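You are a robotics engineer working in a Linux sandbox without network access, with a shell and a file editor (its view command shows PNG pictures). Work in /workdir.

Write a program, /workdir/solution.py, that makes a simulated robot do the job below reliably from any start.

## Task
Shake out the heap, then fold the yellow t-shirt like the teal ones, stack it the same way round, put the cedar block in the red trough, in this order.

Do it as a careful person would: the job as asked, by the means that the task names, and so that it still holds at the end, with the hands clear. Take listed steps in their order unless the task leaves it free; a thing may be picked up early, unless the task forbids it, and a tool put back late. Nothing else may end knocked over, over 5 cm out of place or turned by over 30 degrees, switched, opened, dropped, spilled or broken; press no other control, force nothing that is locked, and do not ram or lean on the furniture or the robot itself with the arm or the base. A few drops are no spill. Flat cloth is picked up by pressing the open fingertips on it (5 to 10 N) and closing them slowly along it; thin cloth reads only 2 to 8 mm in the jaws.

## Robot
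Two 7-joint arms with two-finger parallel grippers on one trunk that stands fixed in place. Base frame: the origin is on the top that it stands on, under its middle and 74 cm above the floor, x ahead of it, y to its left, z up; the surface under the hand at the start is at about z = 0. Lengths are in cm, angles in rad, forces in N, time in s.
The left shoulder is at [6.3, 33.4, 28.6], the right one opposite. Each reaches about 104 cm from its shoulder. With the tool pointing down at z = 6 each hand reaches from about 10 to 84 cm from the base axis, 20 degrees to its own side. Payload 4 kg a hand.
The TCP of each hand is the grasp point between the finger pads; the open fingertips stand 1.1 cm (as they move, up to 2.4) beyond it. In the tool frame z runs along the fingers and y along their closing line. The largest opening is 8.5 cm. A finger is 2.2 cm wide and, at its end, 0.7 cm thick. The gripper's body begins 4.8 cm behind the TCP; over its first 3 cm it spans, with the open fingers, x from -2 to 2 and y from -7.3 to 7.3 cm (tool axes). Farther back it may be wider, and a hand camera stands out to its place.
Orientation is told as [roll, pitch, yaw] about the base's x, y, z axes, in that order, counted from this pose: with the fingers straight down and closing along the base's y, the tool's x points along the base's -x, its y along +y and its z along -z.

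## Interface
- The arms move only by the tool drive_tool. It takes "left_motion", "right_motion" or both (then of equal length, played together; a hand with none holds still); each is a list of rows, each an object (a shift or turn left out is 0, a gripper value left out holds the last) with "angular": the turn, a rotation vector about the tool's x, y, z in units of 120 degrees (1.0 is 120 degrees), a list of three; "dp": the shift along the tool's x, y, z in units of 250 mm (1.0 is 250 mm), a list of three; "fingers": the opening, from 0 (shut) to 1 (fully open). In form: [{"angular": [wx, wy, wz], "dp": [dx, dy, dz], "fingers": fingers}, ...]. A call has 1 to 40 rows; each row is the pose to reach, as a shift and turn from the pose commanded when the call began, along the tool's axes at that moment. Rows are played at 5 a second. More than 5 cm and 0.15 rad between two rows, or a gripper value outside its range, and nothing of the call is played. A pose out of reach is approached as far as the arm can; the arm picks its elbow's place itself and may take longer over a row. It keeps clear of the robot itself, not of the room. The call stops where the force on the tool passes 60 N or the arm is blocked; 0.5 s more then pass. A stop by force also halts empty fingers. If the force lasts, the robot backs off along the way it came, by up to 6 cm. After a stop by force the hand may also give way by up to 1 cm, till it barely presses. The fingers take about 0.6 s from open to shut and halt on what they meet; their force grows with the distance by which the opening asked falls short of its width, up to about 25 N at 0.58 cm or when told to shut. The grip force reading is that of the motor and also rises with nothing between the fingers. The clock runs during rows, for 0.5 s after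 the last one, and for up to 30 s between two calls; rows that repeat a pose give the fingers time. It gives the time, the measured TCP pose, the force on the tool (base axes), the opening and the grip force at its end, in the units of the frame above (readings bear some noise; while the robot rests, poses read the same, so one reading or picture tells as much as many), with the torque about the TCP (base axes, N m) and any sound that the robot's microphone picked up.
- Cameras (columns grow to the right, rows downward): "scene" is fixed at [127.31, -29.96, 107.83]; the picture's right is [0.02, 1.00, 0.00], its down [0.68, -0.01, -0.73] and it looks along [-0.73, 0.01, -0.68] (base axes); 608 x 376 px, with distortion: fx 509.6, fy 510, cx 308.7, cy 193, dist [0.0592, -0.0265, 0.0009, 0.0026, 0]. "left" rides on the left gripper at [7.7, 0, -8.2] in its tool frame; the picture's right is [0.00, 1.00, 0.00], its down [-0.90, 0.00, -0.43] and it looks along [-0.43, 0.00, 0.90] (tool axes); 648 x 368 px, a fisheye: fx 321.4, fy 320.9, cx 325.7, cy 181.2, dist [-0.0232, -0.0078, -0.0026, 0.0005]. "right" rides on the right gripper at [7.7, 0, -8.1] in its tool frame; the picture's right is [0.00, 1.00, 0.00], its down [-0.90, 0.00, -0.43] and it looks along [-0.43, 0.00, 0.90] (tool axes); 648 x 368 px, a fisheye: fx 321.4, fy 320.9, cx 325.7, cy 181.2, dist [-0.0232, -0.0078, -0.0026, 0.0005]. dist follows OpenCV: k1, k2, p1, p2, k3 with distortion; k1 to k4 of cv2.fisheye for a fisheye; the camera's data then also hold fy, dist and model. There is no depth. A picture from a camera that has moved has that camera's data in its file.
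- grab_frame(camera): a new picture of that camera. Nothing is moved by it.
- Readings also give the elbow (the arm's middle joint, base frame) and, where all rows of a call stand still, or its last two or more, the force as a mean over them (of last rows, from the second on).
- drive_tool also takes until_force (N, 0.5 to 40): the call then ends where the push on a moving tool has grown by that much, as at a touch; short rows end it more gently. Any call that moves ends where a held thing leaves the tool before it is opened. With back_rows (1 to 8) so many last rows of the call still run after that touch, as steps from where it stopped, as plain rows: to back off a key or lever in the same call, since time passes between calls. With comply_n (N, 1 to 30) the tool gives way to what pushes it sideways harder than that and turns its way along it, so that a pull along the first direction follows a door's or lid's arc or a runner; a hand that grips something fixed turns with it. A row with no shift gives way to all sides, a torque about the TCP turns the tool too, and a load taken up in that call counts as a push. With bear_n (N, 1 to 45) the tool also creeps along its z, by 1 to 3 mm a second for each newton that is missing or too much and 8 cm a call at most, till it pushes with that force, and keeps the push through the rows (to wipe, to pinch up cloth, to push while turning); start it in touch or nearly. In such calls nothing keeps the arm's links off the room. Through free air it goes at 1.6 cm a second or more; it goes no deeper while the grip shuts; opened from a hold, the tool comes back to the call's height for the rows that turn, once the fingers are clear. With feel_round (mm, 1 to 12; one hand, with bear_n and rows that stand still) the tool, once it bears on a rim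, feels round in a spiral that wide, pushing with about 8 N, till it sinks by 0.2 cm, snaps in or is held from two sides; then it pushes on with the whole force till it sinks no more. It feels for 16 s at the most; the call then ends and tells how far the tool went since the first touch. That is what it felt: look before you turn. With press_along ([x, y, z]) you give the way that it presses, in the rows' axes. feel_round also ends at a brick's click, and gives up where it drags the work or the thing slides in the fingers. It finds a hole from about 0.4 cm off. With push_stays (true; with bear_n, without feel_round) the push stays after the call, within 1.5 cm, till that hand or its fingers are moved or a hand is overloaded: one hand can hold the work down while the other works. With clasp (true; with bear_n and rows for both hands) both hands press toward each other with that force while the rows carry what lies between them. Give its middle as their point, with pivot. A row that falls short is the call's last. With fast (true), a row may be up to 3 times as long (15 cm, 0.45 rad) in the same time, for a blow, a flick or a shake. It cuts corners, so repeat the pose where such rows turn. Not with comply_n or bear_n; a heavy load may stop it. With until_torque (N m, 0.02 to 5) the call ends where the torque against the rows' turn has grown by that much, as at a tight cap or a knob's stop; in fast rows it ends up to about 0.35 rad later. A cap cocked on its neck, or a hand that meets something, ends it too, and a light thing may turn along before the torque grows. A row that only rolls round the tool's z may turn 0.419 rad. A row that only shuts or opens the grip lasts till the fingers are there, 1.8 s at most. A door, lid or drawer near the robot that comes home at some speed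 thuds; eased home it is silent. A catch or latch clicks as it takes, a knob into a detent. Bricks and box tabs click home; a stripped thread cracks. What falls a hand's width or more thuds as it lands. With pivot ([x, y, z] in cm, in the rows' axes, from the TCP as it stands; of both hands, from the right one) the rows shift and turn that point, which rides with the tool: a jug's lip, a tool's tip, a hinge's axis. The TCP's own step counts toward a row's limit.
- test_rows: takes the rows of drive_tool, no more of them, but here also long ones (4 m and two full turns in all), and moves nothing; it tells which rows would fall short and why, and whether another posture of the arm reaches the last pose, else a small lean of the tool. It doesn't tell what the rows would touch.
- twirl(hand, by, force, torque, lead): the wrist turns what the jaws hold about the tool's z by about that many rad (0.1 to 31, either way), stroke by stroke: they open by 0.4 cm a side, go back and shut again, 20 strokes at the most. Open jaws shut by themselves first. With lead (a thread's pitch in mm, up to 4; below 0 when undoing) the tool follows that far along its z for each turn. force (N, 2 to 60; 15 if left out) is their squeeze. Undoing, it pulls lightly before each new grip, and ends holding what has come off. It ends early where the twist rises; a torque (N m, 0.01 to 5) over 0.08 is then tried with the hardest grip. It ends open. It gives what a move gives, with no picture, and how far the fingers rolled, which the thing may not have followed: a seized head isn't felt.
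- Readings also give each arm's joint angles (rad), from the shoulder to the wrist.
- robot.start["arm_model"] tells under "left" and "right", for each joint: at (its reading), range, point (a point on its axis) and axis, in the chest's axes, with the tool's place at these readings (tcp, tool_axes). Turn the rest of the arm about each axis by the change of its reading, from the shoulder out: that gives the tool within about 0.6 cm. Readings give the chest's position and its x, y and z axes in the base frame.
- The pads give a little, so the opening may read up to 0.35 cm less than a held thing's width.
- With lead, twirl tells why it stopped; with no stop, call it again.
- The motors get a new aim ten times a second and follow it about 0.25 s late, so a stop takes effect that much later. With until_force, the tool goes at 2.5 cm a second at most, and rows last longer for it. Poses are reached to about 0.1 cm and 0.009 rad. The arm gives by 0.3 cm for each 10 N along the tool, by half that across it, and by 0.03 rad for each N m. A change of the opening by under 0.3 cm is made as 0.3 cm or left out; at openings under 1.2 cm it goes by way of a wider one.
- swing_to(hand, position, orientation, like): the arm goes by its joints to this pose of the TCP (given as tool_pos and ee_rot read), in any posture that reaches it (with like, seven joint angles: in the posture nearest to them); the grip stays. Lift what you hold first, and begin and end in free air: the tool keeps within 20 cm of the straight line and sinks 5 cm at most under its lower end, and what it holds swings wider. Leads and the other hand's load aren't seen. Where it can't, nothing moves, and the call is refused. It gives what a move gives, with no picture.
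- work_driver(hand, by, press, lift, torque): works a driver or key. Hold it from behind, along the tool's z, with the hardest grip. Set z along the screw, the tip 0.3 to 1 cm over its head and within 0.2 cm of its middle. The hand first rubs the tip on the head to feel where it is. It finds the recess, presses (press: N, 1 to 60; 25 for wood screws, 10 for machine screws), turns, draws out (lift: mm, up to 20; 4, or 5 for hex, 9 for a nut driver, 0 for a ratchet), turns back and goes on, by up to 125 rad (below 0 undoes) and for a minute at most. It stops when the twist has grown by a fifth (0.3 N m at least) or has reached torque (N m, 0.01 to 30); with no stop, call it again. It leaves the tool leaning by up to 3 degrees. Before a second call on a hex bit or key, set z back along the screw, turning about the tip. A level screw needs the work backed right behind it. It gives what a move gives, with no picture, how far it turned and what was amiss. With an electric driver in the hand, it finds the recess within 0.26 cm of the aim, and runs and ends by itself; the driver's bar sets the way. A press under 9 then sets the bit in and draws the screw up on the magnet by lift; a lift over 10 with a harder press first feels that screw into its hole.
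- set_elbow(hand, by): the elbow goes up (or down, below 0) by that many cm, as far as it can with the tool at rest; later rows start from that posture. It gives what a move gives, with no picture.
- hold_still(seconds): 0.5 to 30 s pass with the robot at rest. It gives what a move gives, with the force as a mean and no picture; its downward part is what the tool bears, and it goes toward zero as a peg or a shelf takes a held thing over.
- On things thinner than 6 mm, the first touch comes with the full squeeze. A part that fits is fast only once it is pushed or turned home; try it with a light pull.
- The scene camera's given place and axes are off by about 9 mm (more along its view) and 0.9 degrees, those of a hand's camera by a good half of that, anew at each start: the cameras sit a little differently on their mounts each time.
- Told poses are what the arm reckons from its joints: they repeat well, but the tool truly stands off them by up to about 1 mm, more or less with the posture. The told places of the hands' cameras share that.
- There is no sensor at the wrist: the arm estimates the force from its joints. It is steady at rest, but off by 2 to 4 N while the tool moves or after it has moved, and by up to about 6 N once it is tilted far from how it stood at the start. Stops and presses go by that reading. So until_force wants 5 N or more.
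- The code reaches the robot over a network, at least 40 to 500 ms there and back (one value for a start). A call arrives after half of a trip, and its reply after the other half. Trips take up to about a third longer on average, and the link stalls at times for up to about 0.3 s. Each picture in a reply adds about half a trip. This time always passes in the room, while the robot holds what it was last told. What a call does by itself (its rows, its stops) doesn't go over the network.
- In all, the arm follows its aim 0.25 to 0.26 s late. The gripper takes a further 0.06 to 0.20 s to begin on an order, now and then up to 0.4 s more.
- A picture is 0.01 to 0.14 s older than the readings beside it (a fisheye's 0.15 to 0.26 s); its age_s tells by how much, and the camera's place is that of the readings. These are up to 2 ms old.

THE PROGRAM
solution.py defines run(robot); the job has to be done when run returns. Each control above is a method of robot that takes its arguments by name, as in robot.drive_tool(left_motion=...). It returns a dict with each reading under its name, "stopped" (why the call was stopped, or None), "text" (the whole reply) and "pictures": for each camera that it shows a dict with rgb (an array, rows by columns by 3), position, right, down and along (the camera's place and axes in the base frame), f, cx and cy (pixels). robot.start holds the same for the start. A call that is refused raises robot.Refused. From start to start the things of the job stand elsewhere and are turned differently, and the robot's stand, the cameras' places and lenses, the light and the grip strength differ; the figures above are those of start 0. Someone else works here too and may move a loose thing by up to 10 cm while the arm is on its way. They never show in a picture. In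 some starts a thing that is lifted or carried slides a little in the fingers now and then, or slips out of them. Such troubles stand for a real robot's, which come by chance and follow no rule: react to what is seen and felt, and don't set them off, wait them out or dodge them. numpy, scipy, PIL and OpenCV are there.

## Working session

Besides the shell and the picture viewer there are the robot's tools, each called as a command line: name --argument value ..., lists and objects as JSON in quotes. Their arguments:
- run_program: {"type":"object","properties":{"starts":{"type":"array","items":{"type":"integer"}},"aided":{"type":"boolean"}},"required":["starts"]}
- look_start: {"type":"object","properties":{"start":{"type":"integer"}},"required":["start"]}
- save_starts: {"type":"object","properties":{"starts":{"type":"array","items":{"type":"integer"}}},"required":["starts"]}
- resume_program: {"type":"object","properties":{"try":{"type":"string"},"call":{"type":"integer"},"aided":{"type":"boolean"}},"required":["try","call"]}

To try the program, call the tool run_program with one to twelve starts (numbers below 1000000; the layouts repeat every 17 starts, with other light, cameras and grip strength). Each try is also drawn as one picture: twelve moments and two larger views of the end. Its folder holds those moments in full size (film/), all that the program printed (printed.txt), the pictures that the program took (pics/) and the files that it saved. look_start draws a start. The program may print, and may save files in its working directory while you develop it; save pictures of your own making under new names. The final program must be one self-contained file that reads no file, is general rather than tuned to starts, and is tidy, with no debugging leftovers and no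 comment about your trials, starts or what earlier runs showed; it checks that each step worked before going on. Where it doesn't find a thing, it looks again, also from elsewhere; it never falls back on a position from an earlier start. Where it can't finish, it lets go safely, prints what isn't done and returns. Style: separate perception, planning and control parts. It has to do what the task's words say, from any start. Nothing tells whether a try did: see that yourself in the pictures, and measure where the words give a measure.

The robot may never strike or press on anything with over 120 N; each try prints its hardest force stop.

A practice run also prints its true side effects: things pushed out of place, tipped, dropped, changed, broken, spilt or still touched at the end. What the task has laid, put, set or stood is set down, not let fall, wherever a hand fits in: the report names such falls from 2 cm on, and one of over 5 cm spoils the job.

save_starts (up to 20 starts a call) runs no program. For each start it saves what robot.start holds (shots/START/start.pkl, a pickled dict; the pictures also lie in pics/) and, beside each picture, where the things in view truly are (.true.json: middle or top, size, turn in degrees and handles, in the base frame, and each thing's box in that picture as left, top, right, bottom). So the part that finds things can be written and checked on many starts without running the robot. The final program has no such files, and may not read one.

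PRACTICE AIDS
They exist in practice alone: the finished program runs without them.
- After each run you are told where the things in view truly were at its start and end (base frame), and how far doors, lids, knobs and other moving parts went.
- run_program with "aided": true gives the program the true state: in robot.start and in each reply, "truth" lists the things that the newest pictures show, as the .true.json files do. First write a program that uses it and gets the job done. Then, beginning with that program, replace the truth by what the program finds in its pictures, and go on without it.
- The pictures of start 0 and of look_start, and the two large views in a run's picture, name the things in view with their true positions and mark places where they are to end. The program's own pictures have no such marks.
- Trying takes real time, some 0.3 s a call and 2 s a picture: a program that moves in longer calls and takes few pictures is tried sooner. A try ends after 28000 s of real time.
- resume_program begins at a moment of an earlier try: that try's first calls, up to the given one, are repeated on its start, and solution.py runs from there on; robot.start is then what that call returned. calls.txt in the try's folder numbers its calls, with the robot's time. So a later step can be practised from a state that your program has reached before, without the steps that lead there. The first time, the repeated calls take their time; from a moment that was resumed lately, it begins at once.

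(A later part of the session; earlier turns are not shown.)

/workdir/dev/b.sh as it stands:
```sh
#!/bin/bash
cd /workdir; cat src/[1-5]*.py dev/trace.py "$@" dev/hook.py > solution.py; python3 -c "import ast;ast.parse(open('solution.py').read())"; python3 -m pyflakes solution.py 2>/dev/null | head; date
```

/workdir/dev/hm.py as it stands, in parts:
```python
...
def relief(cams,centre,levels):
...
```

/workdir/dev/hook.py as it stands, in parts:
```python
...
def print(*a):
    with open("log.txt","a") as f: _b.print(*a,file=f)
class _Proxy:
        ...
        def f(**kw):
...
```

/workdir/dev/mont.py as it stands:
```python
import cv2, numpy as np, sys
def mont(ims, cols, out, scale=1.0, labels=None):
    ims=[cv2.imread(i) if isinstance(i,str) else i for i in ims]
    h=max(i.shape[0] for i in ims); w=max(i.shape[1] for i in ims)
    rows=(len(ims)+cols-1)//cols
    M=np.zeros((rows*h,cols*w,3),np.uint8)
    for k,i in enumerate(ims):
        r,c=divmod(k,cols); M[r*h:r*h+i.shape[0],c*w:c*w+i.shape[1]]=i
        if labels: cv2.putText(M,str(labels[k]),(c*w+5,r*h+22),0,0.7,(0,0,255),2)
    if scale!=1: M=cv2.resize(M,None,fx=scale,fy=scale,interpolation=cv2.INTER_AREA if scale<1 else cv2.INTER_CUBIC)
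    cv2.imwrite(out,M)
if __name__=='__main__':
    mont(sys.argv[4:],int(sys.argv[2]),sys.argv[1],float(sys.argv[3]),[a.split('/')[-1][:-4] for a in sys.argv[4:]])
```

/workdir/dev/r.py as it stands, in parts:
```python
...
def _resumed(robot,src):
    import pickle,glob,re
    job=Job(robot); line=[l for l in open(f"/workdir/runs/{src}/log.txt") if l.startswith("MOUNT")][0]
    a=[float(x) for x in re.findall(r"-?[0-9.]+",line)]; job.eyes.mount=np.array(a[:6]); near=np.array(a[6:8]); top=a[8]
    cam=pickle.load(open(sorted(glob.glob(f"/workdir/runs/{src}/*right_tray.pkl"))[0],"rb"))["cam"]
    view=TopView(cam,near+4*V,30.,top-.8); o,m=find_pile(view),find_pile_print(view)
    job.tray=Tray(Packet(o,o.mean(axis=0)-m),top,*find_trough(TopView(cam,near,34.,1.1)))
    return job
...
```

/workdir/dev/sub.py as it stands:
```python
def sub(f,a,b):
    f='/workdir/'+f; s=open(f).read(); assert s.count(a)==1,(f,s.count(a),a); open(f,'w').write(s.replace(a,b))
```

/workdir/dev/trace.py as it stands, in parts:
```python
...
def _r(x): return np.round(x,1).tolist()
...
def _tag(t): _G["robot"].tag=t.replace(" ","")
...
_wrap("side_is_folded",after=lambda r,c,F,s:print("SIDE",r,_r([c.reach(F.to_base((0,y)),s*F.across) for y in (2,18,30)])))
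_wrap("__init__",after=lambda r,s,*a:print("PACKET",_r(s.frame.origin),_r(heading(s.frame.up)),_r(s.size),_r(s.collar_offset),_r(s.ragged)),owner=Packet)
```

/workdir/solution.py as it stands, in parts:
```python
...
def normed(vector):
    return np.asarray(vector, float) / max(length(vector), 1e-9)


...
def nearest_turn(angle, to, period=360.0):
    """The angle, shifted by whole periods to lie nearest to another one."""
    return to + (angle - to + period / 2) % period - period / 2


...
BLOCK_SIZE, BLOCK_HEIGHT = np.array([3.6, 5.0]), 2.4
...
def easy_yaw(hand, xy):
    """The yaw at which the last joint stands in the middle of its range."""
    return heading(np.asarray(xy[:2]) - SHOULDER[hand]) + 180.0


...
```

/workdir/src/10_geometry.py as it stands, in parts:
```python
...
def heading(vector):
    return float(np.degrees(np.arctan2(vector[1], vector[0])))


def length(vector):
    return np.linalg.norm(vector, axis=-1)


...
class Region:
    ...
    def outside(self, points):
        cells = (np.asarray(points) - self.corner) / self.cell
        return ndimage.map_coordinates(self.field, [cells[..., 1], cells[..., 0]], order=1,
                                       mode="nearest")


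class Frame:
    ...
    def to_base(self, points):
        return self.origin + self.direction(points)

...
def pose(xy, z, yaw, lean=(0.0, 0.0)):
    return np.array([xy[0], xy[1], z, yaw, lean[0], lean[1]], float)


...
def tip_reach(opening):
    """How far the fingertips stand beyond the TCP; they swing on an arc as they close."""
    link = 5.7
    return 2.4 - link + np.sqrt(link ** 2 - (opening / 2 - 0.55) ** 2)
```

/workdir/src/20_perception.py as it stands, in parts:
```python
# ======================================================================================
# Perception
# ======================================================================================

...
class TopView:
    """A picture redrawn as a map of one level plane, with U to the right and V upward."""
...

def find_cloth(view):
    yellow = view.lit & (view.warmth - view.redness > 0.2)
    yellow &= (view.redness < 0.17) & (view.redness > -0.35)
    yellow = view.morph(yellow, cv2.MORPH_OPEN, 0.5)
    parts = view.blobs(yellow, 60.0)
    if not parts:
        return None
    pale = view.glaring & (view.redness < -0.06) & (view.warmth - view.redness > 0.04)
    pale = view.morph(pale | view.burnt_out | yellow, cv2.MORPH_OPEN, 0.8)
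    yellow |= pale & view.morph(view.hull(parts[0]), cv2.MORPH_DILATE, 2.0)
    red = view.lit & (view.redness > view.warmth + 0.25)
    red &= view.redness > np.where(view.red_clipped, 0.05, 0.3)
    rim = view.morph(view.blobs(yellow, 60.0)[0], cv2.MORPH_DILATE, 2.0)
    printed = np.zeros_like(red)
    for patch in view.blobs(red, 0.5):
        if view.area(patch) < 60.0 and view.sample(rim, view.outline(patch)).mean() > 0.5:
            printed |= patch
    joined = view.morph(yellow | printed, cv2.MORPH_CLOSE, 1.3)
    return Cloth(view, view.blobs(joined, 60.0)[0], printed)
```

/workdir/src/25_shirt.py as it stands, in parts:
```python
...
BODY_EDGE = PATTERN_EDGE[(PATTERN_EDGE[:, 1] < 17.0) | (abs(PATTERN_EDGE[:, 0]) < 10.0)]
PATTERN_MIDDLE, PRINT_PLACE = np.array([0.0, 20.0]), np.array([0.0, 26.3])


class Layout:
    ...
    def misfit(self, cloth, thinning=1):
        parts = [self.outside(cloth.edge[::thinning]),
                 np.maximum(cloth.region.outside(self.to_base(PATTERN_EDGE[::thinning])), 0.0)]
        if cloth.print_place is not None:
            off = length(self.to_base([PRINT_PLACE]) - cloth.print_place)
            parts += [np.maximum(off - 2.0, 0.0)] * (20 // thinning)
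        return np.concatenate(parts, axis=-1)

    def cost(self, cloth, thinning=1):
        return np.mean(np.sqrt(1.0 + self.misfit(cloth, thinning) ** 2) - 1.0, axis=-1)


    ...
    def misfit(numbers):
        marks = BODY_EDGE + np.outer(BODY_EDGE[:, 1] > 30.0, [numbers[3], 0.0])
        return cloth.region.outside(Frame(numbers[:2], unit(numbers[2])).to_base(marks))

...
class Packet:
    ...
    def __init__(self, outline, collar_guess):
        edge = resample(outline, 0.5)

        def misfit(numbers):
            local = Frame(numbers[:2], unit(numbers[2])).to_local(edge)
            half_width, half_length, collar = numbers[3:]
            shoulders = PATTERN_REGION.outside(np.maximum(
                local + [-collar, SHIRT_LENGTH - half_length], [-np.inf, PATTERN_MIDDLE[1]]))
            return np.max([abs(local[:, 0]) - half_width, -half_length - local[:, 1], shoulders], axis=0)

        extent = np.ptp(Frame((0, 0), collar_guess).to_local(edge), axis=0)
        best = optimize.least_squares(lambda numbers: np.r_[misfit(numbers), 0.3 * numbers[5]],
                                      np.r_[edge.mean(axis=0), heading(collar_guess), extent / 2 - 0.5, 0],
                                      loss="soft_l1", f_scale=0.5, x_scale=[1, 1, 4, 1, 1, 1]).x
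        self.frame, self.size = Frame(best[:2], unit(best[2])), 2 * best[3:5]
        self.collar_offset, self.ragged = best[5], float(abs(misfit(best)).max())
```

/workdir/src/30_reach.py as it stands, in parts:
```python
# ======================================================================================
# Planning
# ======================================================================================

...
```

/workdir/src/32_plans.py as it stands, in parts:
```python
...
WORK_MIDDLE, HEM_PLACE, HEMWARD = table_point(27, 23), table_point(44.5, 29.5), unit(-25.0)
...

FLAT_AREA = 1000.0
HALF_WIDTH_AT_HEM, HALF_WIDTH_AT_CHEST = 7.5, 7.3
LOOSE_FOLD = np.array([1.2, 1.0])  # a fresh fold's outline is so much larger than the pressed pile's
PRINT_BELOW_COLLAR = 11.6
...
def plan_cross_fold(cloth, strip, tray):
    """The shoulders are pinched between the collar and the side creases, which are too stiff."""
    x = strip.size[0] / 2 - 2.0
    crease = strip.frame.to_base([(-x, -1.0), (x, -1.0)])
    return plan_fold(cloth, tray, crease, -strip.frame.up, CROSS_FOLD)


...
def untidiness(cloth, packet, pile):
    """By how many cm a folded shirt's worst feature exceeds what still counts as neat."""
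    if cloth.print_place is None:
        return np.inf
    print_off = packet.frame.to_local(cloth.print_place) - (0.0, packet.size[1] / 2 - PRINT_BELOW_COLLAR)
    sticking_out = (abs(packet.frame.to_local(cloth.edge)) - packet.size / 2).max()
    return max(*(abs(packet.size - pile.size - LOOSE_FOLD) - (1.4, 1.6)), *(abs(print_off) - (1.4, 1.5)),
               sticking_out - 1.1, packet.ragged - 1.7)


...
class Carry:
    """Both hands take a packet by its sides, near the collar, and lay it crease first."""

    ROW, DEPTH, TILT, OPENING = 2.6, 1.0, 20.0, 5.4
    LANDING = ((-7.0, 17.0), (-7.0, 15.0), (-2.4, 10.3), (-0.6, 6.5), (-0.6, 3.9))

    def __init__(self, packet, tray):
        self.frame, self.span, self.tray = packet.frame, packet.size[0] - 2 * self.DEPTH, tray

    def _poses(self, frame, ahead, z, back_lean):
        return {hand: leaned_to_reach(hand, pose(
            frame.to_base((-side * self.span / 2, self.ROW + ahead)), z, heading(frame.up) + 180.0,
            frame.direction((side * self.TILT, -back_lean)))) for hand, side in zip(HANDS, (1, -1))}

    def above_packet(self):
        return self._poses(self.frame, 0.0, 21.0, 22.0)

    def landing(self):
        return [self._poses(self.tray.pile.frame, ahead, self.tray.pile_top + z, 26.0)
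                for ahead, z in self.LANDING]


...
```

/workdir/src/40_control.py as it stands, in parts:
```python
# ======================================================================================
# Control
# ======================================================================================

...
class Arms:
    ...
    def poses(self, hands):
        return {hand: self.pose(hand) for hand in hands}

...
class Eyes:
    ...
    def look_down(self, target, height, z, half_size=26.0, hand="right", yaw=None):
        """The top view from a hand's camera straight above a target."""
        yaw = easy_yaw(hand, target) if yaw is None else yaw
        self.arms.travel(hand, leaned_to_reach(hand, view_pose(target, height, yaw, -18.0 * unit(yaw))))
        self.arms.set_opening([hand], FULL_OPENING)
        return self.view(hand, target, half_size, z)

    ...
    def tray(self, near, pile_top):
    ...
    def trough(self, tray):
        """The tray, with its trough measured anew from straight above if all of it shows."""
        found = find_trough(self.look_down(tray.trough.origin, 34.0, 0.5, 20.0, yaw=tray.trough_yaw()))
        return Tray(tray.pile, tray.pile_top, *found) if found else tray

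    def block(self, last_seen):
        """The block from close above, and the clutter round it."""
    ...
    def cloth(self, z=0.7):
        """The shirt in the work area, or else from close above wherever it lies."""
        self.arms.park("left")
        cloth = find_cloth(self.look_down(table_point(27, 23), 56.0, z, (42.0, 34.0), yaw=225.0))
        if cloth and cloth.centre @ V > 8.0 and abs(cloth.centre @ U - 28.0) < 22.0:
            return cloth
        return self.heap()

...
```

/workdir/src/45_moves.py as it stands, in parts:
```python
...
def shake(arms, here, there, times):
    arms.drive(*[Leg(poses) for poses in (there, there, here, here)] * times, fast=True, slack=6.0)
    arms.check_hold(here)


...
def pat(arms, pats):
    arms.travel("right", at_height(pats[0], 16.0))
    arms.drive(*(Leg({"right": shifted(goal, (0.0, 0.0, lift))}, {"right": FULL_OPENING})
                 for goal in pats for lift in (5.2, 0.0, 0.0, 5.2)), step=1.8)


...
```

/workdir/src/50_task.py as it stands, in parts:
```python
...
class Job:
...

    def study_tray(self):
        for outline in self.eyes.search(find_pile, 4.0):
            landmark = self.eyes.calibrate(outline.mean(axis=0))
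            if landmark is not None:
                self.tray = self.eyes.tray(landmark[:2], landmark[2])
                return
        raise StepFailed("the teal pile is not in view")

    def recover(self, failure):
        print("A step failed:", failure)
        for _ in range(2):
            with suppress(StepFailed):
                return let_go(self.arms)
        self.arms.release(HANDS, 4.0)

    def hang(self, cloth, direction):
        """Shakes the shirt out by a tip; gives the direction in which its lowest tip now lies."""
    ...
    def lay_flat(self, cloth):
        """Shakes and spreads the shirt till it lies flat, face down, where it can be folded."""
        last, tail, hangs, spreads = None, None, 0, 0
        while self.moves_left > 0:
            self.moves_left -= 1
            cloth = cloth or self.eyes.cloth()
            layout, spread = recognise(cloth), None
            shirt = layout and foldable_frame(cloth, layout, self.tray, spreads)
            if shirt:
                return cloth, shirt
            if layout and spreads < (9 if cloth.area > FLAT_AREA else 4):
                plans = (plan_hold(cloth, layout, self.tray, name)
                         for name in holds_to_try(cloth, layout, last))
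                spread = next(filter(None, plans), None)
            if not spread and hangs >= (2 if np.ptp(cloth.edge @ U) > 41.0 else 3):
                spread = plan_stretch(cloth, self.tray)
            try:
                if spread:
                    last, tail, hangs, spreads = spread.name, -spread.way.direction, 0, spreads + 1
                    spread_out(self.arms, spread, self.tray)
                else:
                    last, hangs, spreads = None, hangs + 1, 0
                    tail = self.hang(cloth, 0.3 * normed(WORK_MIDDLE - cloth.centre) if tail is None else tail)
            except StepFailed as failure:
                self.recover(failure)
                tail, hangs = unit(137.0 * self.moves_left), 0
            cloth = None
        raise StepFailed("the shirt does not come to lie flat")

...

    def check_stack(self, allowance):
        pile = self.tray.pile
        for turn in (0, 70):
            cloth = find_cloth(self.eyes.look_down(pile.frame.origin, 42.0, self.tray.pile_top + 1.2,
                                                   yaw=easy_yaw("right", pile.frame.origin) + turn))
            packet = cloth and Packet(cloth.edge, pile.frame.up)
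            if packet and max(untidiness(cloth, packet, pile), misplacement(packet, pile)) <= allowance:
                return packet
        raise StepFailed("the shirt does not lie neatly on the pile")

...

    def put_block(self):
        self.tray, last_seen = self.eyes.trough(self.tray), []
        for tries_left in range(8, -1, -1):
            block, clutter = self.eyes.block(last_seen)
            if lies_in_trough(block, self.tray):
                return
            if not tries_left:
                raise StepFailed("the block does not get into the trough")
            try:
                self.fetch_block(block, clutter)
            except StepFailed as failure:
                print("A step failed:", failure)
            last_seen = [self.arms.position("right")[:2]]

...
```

```bash
cd /workdir; cat > dev/s2.sh <<'E'
#!/bin/bash
# very terse: flattening moves, failures, last NEAT / PLACE
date; for d in "$@"; do echo -n "${d##*start}: "; grep -E "^(DO|A step|Not|CRASH)" $d/log.txt | sed -E 's/^DO hang/h/; s/^DO ends/E/; s/^DO shoulders/S/; s/^DO hem/H/; s/^DO (one|other) side/T/; s/^DO sleeves/V/; s/^DO fold/f/; s/^DO carry True/C/; s/^DO carry False.*/c/; s/^DO pat/p/; s/^DO block//; s/^DO fetch/b/; s/A step failed: (.{1,50}).*/<\1>/' | tr -d '\n'; echo -n " "; (grep ^NEAT $d/log.txt | tail -1; grep ^PLACE $d/log.txt | tail -1) | sed 's/, /,/g; s/ z None//' | tr '\n' ' '; echo; done
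for d in "$@"; do grep -h -o -E "(!!|REFUSED).*" $d/log.txt; done | grep -v "changed by as much" | sed -E 's/[0-9.]+/N/g' | cut -c1-100 | sort | uniq -c
E
chmod +x dev/s2.sh; dev/s2.sh runs/021*; WIN=59,-10,14,14 Z=5.6 python3 dev/o.py 6 1.3 $(for d in runs/021*; do ls $d/*_patted.pkl | tail -1; done)
```

```text
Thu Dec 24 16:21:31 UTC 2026
100: hhhESHfffC [0.87, 0.84]pb NEAT -0.2 [18.1,18.9] out 0.7 rag 0.9 pr [1.2,0.8] PLACE -1.2 [-0.1,0.1] -0.5 
101: hhESTfffC [0.68, 0.84]pb NEAT -0.0 [18.3,19.7] out 0.8 rag 1.7 pr [-0.3,-0.1] PLACE -1.2 [0.1,-0.3] -0.9 
102: hhhEHSfffC [0.64, 0.6]pb NEAT -0.6 [17.8,18.9] out 0.4 rag 0.7 pr [-0.2,-0.4] PLACE -0.4 [-0.0,-0.5] 2.6 
103: hhHTSHSTSHfffC [0.71, 0.81]pb NEAT -0.7 [17.3,19.8] out 0.4 rag 1.0 pr [-0.5,0.3] PLACE -1.0 [0.0,0.1] 2.5 
104: hhhHTSHTSfffC [0.63, 0.88]pb NEAT -0.6 [17.0,19.2] out 0.3 rag 0.7 pr [0.7,-0.2] PLACE -0.4 [0.1,-0.5] 3.8 
105: hHTSHTSfff<the fold is not neat>hhESfffC [0.59, 0.65]pb NEAT -0.6 [18.2,19.6] out 0.5 rag 1.1 pr [0.3,-0.2] PLACE -1.3 [-0.0,-0.2] 0.7 
106: hHhhhEHSHSHSHfffC [0.72, 0.85]pb NEAT -0.6 [17.5,19.3] out 0.4 rag 1.1 pr [-0.7,-0.4] PLACE -1.4 [0.1,0.1] 0.5 
107: hhhTSfffC [0.68, 0.52]pb NEAT -0.0 [16.5,20.7] out 0.4 rag 0.9 pr [0.5,-0.4] PLACE -0.6 [-0.5,0.1] -0.3 
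108: hhhEHSfff<the fold is not neat>hhEHSHfffC [0.6, 0.84]pb NEAT -0.1 [16.7,19.9] out 0.3 rag 0.5 pr [-0.3,-0.6] PLACE -0.7 [0.3,-0.1] -1.1 
109: hhEHSfffC [0.65, 0.59]pb NEAT -0.2 [17.7,19.9] out 0.9 rag 1.0 pr [-1.0,-0.8] PLACE -1.3 [-0.1,-0.1] 1.7 
110: hhhESTSTfffC [0.68, 0.84]pb NEAT -0.2 [17.4,18.7] out 0.9 rag 1.2 pr [0.4,-0.3] PLACE -0.5 [0.6,-0.4] 1.4 
111: hVSfffC [0.69, 0.76]pb NEAT -0.5 [18.7,19.9] out 0.4 rag 0.6 pr [-0.4,-0.2] PLACE -1.2 [-0.1,0.0] -0.2 
```

View /workdir/dev/m0.png

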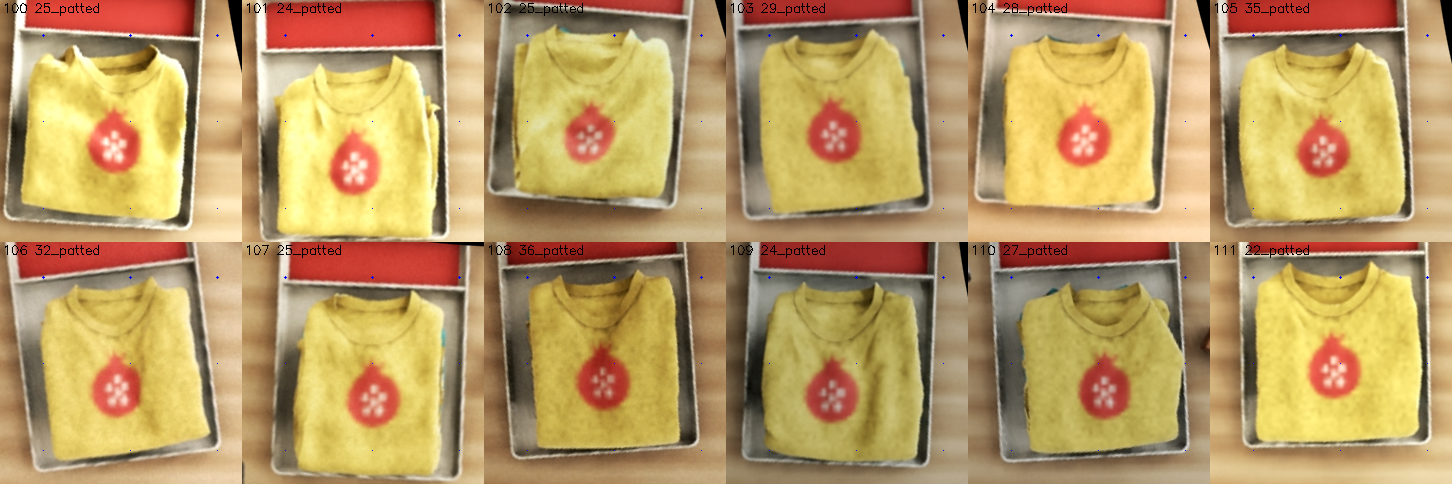

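```bash
cd /workdir; cat dev/r.py dev/hm.py; grep -n -A8 "DO pat" runs/021_start100/log.txt | cut -c1-170; ls runs/021_start100/pics | tail -8; tail -3 runs/021_start100/calls.txt | cut -c1-200; python3 - <<'E'
import pickle,glob
d=pickle.load(open(sorted(glob.glob('/workdir/runs/020_start21/*patted.pkl'))[0],'rb'))
print([t for t in d['truth'] if t['name'].startswith('yel')])
E
```

```text
# ---- resume harness ----
def _resumed(robot,src):
    import pickle,glob,re
    job=Job(robot); line=[l for l in open(f"/workdir/runs/{src}/log.txt") if l.startswith("MOUNT")][0]
    a=[float(x) for x in re.findall(r"-?[0-9.]+",line)]; job.eyes.mount=np.array(a[:6]); near=np.array(a[6:8]); top=a[8]
    cam=pickle.load(open(sorted(glob.glob(f"/workdir/runs/{src}/*right_tray.pkl"))[0],"rb"))["cam"]
    view=TopView(cam,near+4*V,30.,top-.8); o,m=find_pile(view),find_pile_print(view)
    job.tray=Tray(Packet(o,o.mean(axis=0)-m),top,*find_trough(TopView(cam,near,34.,1.1)))
    return job
def _shots(robot,tag,*cams):
    robot.tag="raw"+tag
    for c in cams: robot.grab_frame(camera=c)
def _side(job):
    f=job.tray.pile.frame
    job.arms.travel("right",pose(f.to_base((-12,14)),9,heading(f.direction((12,-14)))+360,(0,0)))
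    _shots(_G["robot"],"side","right")
import pickle,glob,sys; sys.path.insert(0,'/workdir/dev')
from mont import mont
for f in sorted(glob.glob('/workdir/src/[123]*.py')): exec(open(f).read())
def relief(cams,centre,levels):
    S=[];M=[]
    for z in levels:
        G=[]
        for c in cams:
            v=TopView(c,centre,12.5,z,.1); g=np.log(v.rgb[...,:2].astype(np.float32).mean(2)+4)
            g=cv2.GaussianBlur(g,(0,0),1.2)-cv2.GaussianBlur(g,(0,0),4); G.append(g/np.sqrt(cv2.GaussianBlur(g*g,(0,0),5)+1e-5))
        S.append(cv2.GaussianBlur(G[0]*G[1],(0,0),7))
    S=ndimage.gaussian_filter1d(np.array(S),1,axis=0); return levels[S.argmax(0)],S.max(0)
ims=[]
for d in sys.argv[1:]:
    fs=sorted(glob.glob(d+'/s*.pkl'),key=lambda f:int(f.split('/s')[-1].split('_')[0])); k=max(i for i,f in enumerate(fs) if 'patted' in f)
    D=[pickle.load(open(f,'rb')) for f in fs[k:k+2]]; c=find_cloth(TopView(D[0]['cam'],(34,-49),20,5.6))
    H,q=relief([x['cam'] for x in D],c.centre,np.arange(4,11,.2)); v=TopView(D[0]['cam'],c.centre,12.5,6,.1)
    m=(c.region.outside(v.xy)<-.7)&(q>.35); H=ndimage.median_filter(H,9)
    o=cv2.applyColorMap(np.clip((H-4.5)/5*255,0,255).astype(np.uint8),cv2.COLORMAP_TURBO); o[~m]=40
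    t=[t['top_z'] for t in D[0]['truth'] or [] if t['name'].startswith('yel')]
    cv2.putText(o,f"{d.split('start')[-1]} true{t} {np.percentile(H[m],50):.1f} {np.percentile(H[m],98):.1f}",(2,14),0,.5,(255,255,255)); ims.append(o)
mont(ims,6,'/workdir/dev/m0.png')
186:DO pat
187-#147 swing t428 w1436 r[36.5,-47.7,16.0] f[-0.1,1.8,-0.1] o8.51 g0 q[-0.9,-0.5,0.9]
188-#148 drive t437 w1476 r[31.4,-46.1,10.1] f[-0.2,2.5,-1.1] o8.51 g0 q[-0.9,-0.5,0.9]
189-#149 drive t446 w1511 r[27.4,-49.6,6.7] f[-2.1,0.2,1.5] o8.57 g0 q[-1.0,-0.4,0.9]
190-#150 drive t451 w1535 r[25.6,-51.3,11.8] f[-0.9,1.7,-4.2] o8.51 g0 q[-1.2,-0.5,1.2]
191-#151 swing t455 w1538 r[28.2,-45.9,31.9] f[2.9,1.3,-1.5] o8.51 g0 q[-0.6,-0.1,0.1]
192-#152 SHOT 25 right patted
193-PACKET [32.4, -48.2] 41.7 [18.1, 18.9] 0.1 0.9
194-NEAT -0.2 [18.1, 18.9] out 0.7 rag 0.9 pr [1.2, 0.8] z None
193_scene.json
193_scene.png
195_right.json
195_right.png
198_right.json
198_right.png
207_right.json
207_right.png
167 492.4 s drive_tool
168 492.6 s grab_frame
169 496.1 s swing_to
[{'name': 'yellow t-shirt', 'centre': [32.8, -50.3, 5.6], 'corners': [[21.5, -51.9, 5.8], [34.4, -62.5, 5.4], [45.8, -47.3, 4.7], [31.1, -38.0, 5.2]], 'top_z': 7.4, 'own_corners': [[32.5, -43.5, 5.5], [40.3, -49.0, 5.1], [32.3, -46.7, 5.2], [36.8, -48.1, 6.0]], 'lies_open': 0.29, 'neck': [38.8, -42.7, 4.6]}]
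```

```bash
cd /workdir; cat > dev/e1.py <<'E'
def _stereo(job,tag):
    _tag(tag); f=job.tray.pile.frame
    for x in (-4,4): job.eyes.look_down(f.to_base((x,0)),34.,5.6,yaw=heading(f.up)+180)
def run(robot):
    job=_resumed(robot,"021_start100"); p=job.check_stack(1.0); _stereo(job,"A")
    def pats(depth,xs,ys): return [pose(p.frame.to_base((x,y)),job.tray.pile_top+depth+tip_reach(8.5),heading(p.frame.up)+180) for y in ys for x in xs]
    x=p.size[0]/2-5.6
    pat(job.arms,pats(0.9,(x,-x),(6.5,4.8,2.1,-0.6,-3.3,-5.8,-8.0))); _stereo(job,"B"); p=job.check_stack(1.0)
    x=p.size[0]/2-6.5
    pat(job.arms,pats(0.5,(x,0,-x),(6.2,3.5,0.8,-1.9,-4.6,-7.0))); _stereo(job,"C"); job.check_stack(1.0)
E
dev/b.sh dev/r.py dev/e1.py
```

```text
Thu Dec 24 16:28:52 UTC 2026
```

resume_program --try "021_start100" --call 151 --aided true

```text
start 100: the program ran to its end; ended at 570 s after 29 calls; force stops 0; side effects: none; picture: runs/022_start100/film.png
truly, at the start (base frame, cm): yellow t-shirt middle [11.1, -18.0, 3.5], its own corners (two of the hem, then the upper outer ends) [[15.8, -10.2, 1.5], [9.0, -15.2, 0.2], [1.0, -17.8, 0.1], [20.2, -21.5, 0.4]], the middle of its top edge [7.9, -26.9, 0.4], 22% lying open; cedar block middle [48.5, -63.0, 1.2], turned 169.0 degrees; red trough top [44.3, -37.3, 0.4], turned -48.0 degrees; folded teal t-shirt middle [32.3, -48.4, 3.4], turned -47.0 degrees; folded teal t-shirt middle [32.3, -47.7, 1.4], turned -50.0 degrees; drawer tray middle [35.2, -45.3, 0.9], turned -48.0 degrees; orange napkin middle [69.7, -45.9, 1.8], its own corners [[69.0, -43.9, 0.1], [78.8, -40.4, 0.1], [62.8, -51.3, 4.0], [59.1, -54.5, 0.1]], 22% lying open
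truly, at the end (base frame, cm): yellow t-shirt middle [31.2, -48.4, 5.5], its own corners (two of the hem, then the upper outer ends) [[32.5, -41.7, 5.4], [37.8, -46.4, 5.2], [33.6, -51.4, 5.5], [34.9, -46.9, 5.3]], the middle of its top edge [39.0, -41.4, 4.6], 30% lying open; cedar block middle [48.5, -63.0, 1.2], turned 169.0 degrees; red trough top [44.3, -37.3, 0.4], turned -48.0 degrees; folded teal t-shirt middle [32.3, -48.4, 3.4], turned -47.0 degrees; folded teal t-shirt middle [32.3, -47.7, 1.4], turned -50.0 degrees; drawer tray middle [35.2, -45.3, 0.9], turned -48.0 degrees
```

```bash
cd /workdir; grep -E "^(NEAT|PLACE|CRASH)" runs/022_start100/log.txt; cat > dev/hm2.py <<'E'
s=open('/workdir/dev/hm.py').read(); exec(s[:s.index('ims=[]')])
ims=[];ims2=[]
for tag in sys.argv[2:]:
    D=[pickle.load(open(f,'rb')) for f in sorted(glob.glob(f'{sys.argv[1]}/s*_{tag}.pkl'))[:2]]; c=find_cloth(TopView(D[0]['cam'],(34,-49),20,5.6))
    H,q=relief([x['cam'] for x in D],c.centre,np.arange(4,11,.2)); v=TopView(D[0]['cam'],c.centre,12.5,6,.1)
    m=(c.region.outside(v.xy)<-.7)&(q>.35); H=ndimage.median_filter(H,9)
    o=cv2.applyColorMap(np.clip((H-4.5)/5*255,0,255).astype(np.uint8),cv2.COLORMAP_TURBO); o[~m]=40
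    t=[t for t in D[0]['truth'] or [] if t['name'].startswith('yel')][0]; C=np.array(t['corners'])[:,:2]
    print(tag,t['top_z'],np.round(np.percentile(H[m],[5,50,95]),1),round(H[m].std(),2),np.round(length(C-np.roll(C,1,0)),1))
    ims.append(o); ims2.append(v.rgb[...,::-1])
mont(ims+ims2,len(ims),'/workdir/dev/m0.png')
E
python3 dev/hm2.py runs/022_start100 A B C
```

```text
NEAT -0.4 [18.6, 18.8] out 0.7 rag 1.0 pr [1.0, 0.8] z 7.5
PLACE -1.2 [0.1, 0.1] -0.5
NEAT -0.2 [19.0, 19.3] out 0.9 rag 1.2 pr [0.8, 0.6] z 7.4
PLACE -0.9 [0.0, 0.4] -1.4
NEAT -0.1 [19.0, 19.8] out 1.0 rag 1.0 pr [0.9, 0.4] z 7.3
PLACE -0.3 [-0.5, 0.2] -2.1
A 7.5 [6.4 6.8 8.4] 0.79 [18.  17.6 15.6 17.1]
B 7.4 [6.  6.6 8.4] 0.89 [17.8 18.  16.  17.1]
C 7.3 [6.  6.6 8. ] 0.84 [17.7 18.9 16.1 17.5]
```

View /workdir/dev/m0.png

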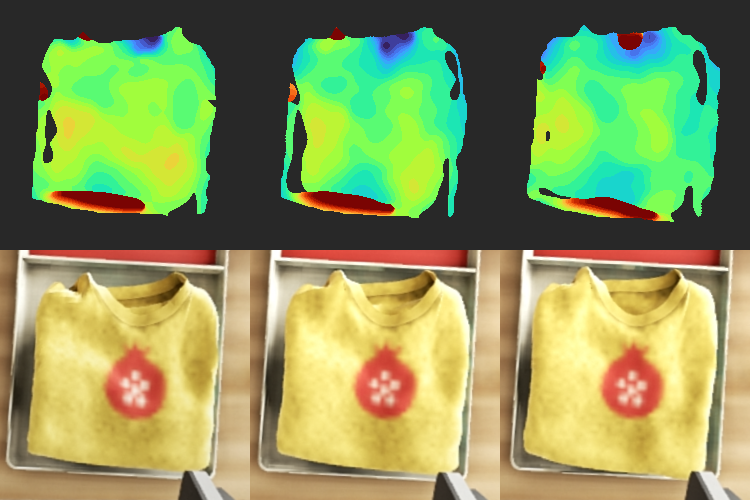

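```bash
cd /workdir; python3 - <<'E'
import sys; sys.path.insert(0,'dev')
from sub import sub
sub('src/32_plans.py','LOOSE_FOLD = np.array([1.2, 1.0])  #','LOOSE_FOLD = 1.1  #')
sub('src/32_plans.py','- LOOSE_FOLD) - (1.4, 1.6))','- LOOSE_FOLD) - 1.3)')
sub('src/32_plans.py','[(-x, -1.0), (x, -1.0)]','[(-x, -1.3), (x, -1.3)]')
sub('src/32_plans.py','(-2.4, 10.3), (-0.6, 6.5), (-0.6, 3.9))','(-2.3, 10.3), (-0.4, 6.5), (-0.4, 3.9))')
sub('src/32_plans.py','''FLAT_AREA = 1000.0
''','')
sub('src/25_shirt.py','''PATTERN_MIDDLE, PRINT_PLACE = np.array([0.0, 20.0]), np.array([0.0, 26.3])
''','''PATTERN_MIDDLE, PRINT_PLACE = np.array([0.0, 20.0]), np.array([0.0, 26.3])
FLAT_AREA = 1000.0  # the least area of a shirt that lies spread out
''')
bar='# '+'='*86+'\n'
def head(f,t):
    s=open(f).read(); open(f,'w').write(bar+'# '+t+'\n'+bar+'\n'+s.lstrip('\n'))
sub('src/20_perception.py','# Perception\n','# Perception: top views and the yellow cloth\n')
head('src/25_shirt.py','Perception: how the shirt lies')
head('src/27_things.py',"Perception: the pile, the trough, the block and the camera's mount")
sub('src/30_reach.py','# Planning\n','# Planning: reach, room and grips\n')
head('src/32_plans.py','Planning: spreading, folding, stacking and the block')
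sub('src/40_control.py','# Control\n','# Control: arms and cameras\n')
head('src/45_moves.py','Control: carrying out the plans')
sub('src/20_perception.py','''def find_cloth(view):
''','''def find_cloth(view):
    """The yellow shirt, together with its red print and the parts that glare has bleached."""
''')
sub('src/50_task.py','''    def study_tray(self):
''','''    def study_tray(self):
        """Finds the pile, calibrates the camera on it and measures the tray."""
''')
sub('src/50_task.py','''    def put_block(self):
''','''    def put_block(self):
        """Fetches the block till it is seen lying in the trough."""
''')
sub('src/50_task.py','''    def check_stack(self, allowance):
''','''    def check_stack(self, allowance):
        """The stacked shirt, if one of two looks shows it neat and flush with the pile."""
''')
sub('src/50_task.py','''    except StepFailed as failure:
        with suppress(StepFailed):
            job.recover(failure)''','''    except (StepFailed, robot.Refused, ValueError, cv2.error) as failure:
        with suppress(StepFailed):
            job.recover(failure)''')
E
cat > dev/final.sh <<'E'
#!/bin/bash
cd /workdir; python3 - <<'P'
import glob
open('solution.py','w').write("\n\n\n".join(open(f).read().strip('\n') for f in sorted(glob.glob('src/[1-5]*.py')))+"\n")
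P
python3 -c "import solution" ; python3 -m pyflakes solution.py 2>/dev/null; wc -l solution.py; awk 'length>108' solution.py | wc -l; md5sum solution.py; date
E
chmod +x dev/final.sh; dev/final.sh; awk 'length>106{print FILENAME":"FNR": "$0}' src/*.py; grep -n "#" solution.py | grep -v "====" | cut -c1-150
python3 - <<'E'
import ast,re
s=open('/workdir/solution.py').read(); t=ast.parse(s)
names={n.name for n in ast.walk(t) if isinstance(n,(ast.FunctionDef,ast.ClassDef))}|{n.id for n in ast.walk(t) if isinstance(n,ast.Name)}|{n.attr for n in ast.walk(t) if isinstance(n,ast.Attribute) and isinstance(n.ctx,ast.Store)}
print([n for n in names if len(re.findall(r'\b'+n+r'\b',s))<2])
E
```

```text
1451 solution.py
4
da304a49cb4d6e0a785b7573a6e67476  solution.py
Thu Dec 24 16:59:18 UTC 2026
src/25_shirt.py:83:         costs[(guesses[:, 2] == guess[2]) & (abs(nearest_turn(guesses[:, 3] - guess[3], 0)) < 25)] = np.inf
src/25_shirt.py:93:     return layouts[0] if layouts and layouts[0].cost(cloth) < (0.8 if cloth.area > 850.0 else 0.5) else None
src/25_shirt.py:124:                                       np.r_[edge.mean(axis=0), heading(collar_guess), extent / 2 - 0.5, 0],
src/32_plans.py:66:     places = [(tray.pile.frame.to_base((x, y)), tray.pile_top + 1.4) for x in (-5, 0, 5) for y in (-7, 0, 7)]
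src/32_plans.py:233:         yaw = nearest_turn(nearest_turn(heading(closing) + 90.0, away, 180.0), easy_yaw("right", block.origin))
src/40_control.py:217:                 view = self.look_down(place, 30.0, BLOCK_HEIGHT, 18.0, yaw=easy_yaw("right", place) + turn)
src/45_moves.py:53:     arms.drive(*(Leg(bar.poses(bar.middle + (WORK_MIDDLE - bar.middle) * t, 12.0 + (height - 12.0) * t ** 0.7,
src/45_moves.py:63:     shake(arms, taut, bar.poses(WORK_MIDDLE - 9.0 * way.direction, height - 3.0, way.bar_heading, span), 2)
src/50_task.py:64:                     tail = self.hang(cloth, 0.3 * normed(WORK_MIDDLE - cloth.centre) if tail is None else tail)
17:# Geometry of the robot and of its work table
101:# The robot is mounted aslant on its table: U runs along the table, V across it.
103:FAR_EDGE = 50.0  # along V; beyond it furniture stands higher than the table
138:# Perception: top views and the yellow cloth
284:# Perception: how the shirt lies
287:# The shirt's pattern: x across from its middle, y from the hem to the collar.
295:FLAT_AREA = 1000.0  # the least area of a shirt that lies spread out
413:# Perception: the pile, the trough, the block and the camera's mount
488:# Planning: reach, room and grips
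655:# Planning: spreading, folding, stacking and the block
683:# The shirt is folded face down, lying where both hands reach all of it.
690:# Places on the pattern by which two hands can hold the shirt spread out.
761:LOOSE_FOLD = 1.1  # a fresh fold's outline is so much larger than the pressed pile's
764:# The pinch: its opening, how much cloth it takes, and how the hands splay and tilt toward each other.
765:# The arc: its height by its radius, its last lean and height, and the stroke that follows it.
906:# Control: arms and cameras
1035:            # The slight turn keeps a row from waiting for the fingers.
1053:    # Yaw, lean and the landmark's place in the tool frame, for finding the camera's mount.
1151:# Control: carrying out the plans
1291:# The job
['collar_offset', 'bool', 'enumerate', 'filter', 'ValueError', 'iter', 'classmethod', 'Exception']
```

```bash
cd /workdir; python3 - <<'E'
import sys; sys.path.insert(0,'dev')
from sub import sub
sub('src/25_shirt.py','''        costs[(guesses[:, 2] == guess[2]) & (abs(nearest_turn(guesses[:, 3] - guess[3], 0)) < 25)] = np.inf
''','''        alike = (guesses[:, 2] == guess[2]) & (abs(nearest_turn(guesses[:, 3] - guess[3], 0)) < 25)
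        costs[alike] = np.inf
''')
sub('src/25_shirt.py','''    return layouts[0] if layouts and layouts[0].cost(cloth) < (0.8 if cloth.area > 850.0 else 0.5) else None
''','''    highest_cost = 0.8 if cloth.area > 850.0 else 0.5
    return layouts[0] if layouts and layouts[0].cost(cloth) < highest_cost else None
''')
sub('src/25_shirt.py','''        best = optimize.least_squares(lambda numbers: np.r_[misfit(numbers), 0.3 * numbers[5]],
                                      np.r_[edge.mean(axis=0), heading(collar_guess), extent / 2 - 0.5, 0],
''','''        guess = np.r_[edge.mean(axis=0), heading(collar_guess), extent / 2 - 0.5, 0]
        best = optimize.least_squares(lambda numbers: np.r_[misfit(numbers), 0.3 * numbers[5]], guess,
''')
sub('src/25_shirt.py','self.collar_offset, self.ragged = best[5], float(','self.ragged = float(')
sub('dev/trace.py','_r(s.collar_offset),','')
sub('src/32_plans.py','''tray.pile_top + 1.4) for x in (-5, 0, 5) for y in (-7, 0, 7)]''','''tray.pile_top + 1.4)
              for x in (-5, 0, 5) for y in (-7, 0, 7)]''')
sub('src/32_plans.py','''        yaw = nearest_turn(nearest_turn(heading(closing) + 90.0, away, 180.0), easy_yaw("right", block.origin))
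''','''        yaw = nearest_turn(heading(closing) + 90.0, away, 180.0)
        yaw = nearest_turn(yaw, easy_yaw("right", block.origin))
''')
sub('src/40_control.py','''                view = self.look_down(place, 30.0, BLOCK_HEIGHT, 18.0, yaw=easy_yaw("right", place) + turn)
''','''                yaw = easy_yaw("right", place) + turn
                view = self.look_down(place, 30.0, BLOCK_HEIGHT, 18.0, yaw=yaw)
''')
sub('src/45_moves.py','''* t, 12.0 + (height - 12.0) * t ** 0.7,
''','''* t,
                               12.0 + (height - 12.0) * t ** 0.7,
''')
sub('src/45_moves.py','''    shake(arms, taut, bar.poses(WORK_MIDDLE - 9.0 * way.direction, height - 3.0, way.bar_heading, span), 2)
''','''    swung = bar.poses(WORK_MIDDLE - 9.0 * way.direction, height - 3.0, way.bar_heading, span)
    shake(arms, taut, swung, 2)
''')
sub('src/50_task.py','''                    tail = self.hang(cloth, 0.3 * normed(WORK_MIDDLE - cloth.centre) if tail is None else tail)
''','''                    inward = 0.3 * normed(WORK_MIDDLE - cloth.centre)
                    tail = self.hang(cloth, inward if tail is None else tail)
''')
E
dev/final.sh; cp solution.py dev/final_v1.py
```

```text
1459 solution.py
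0
3a0b6424b8d6238c39539830726d83e3  solution.py
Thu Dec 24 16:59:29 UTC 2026
```

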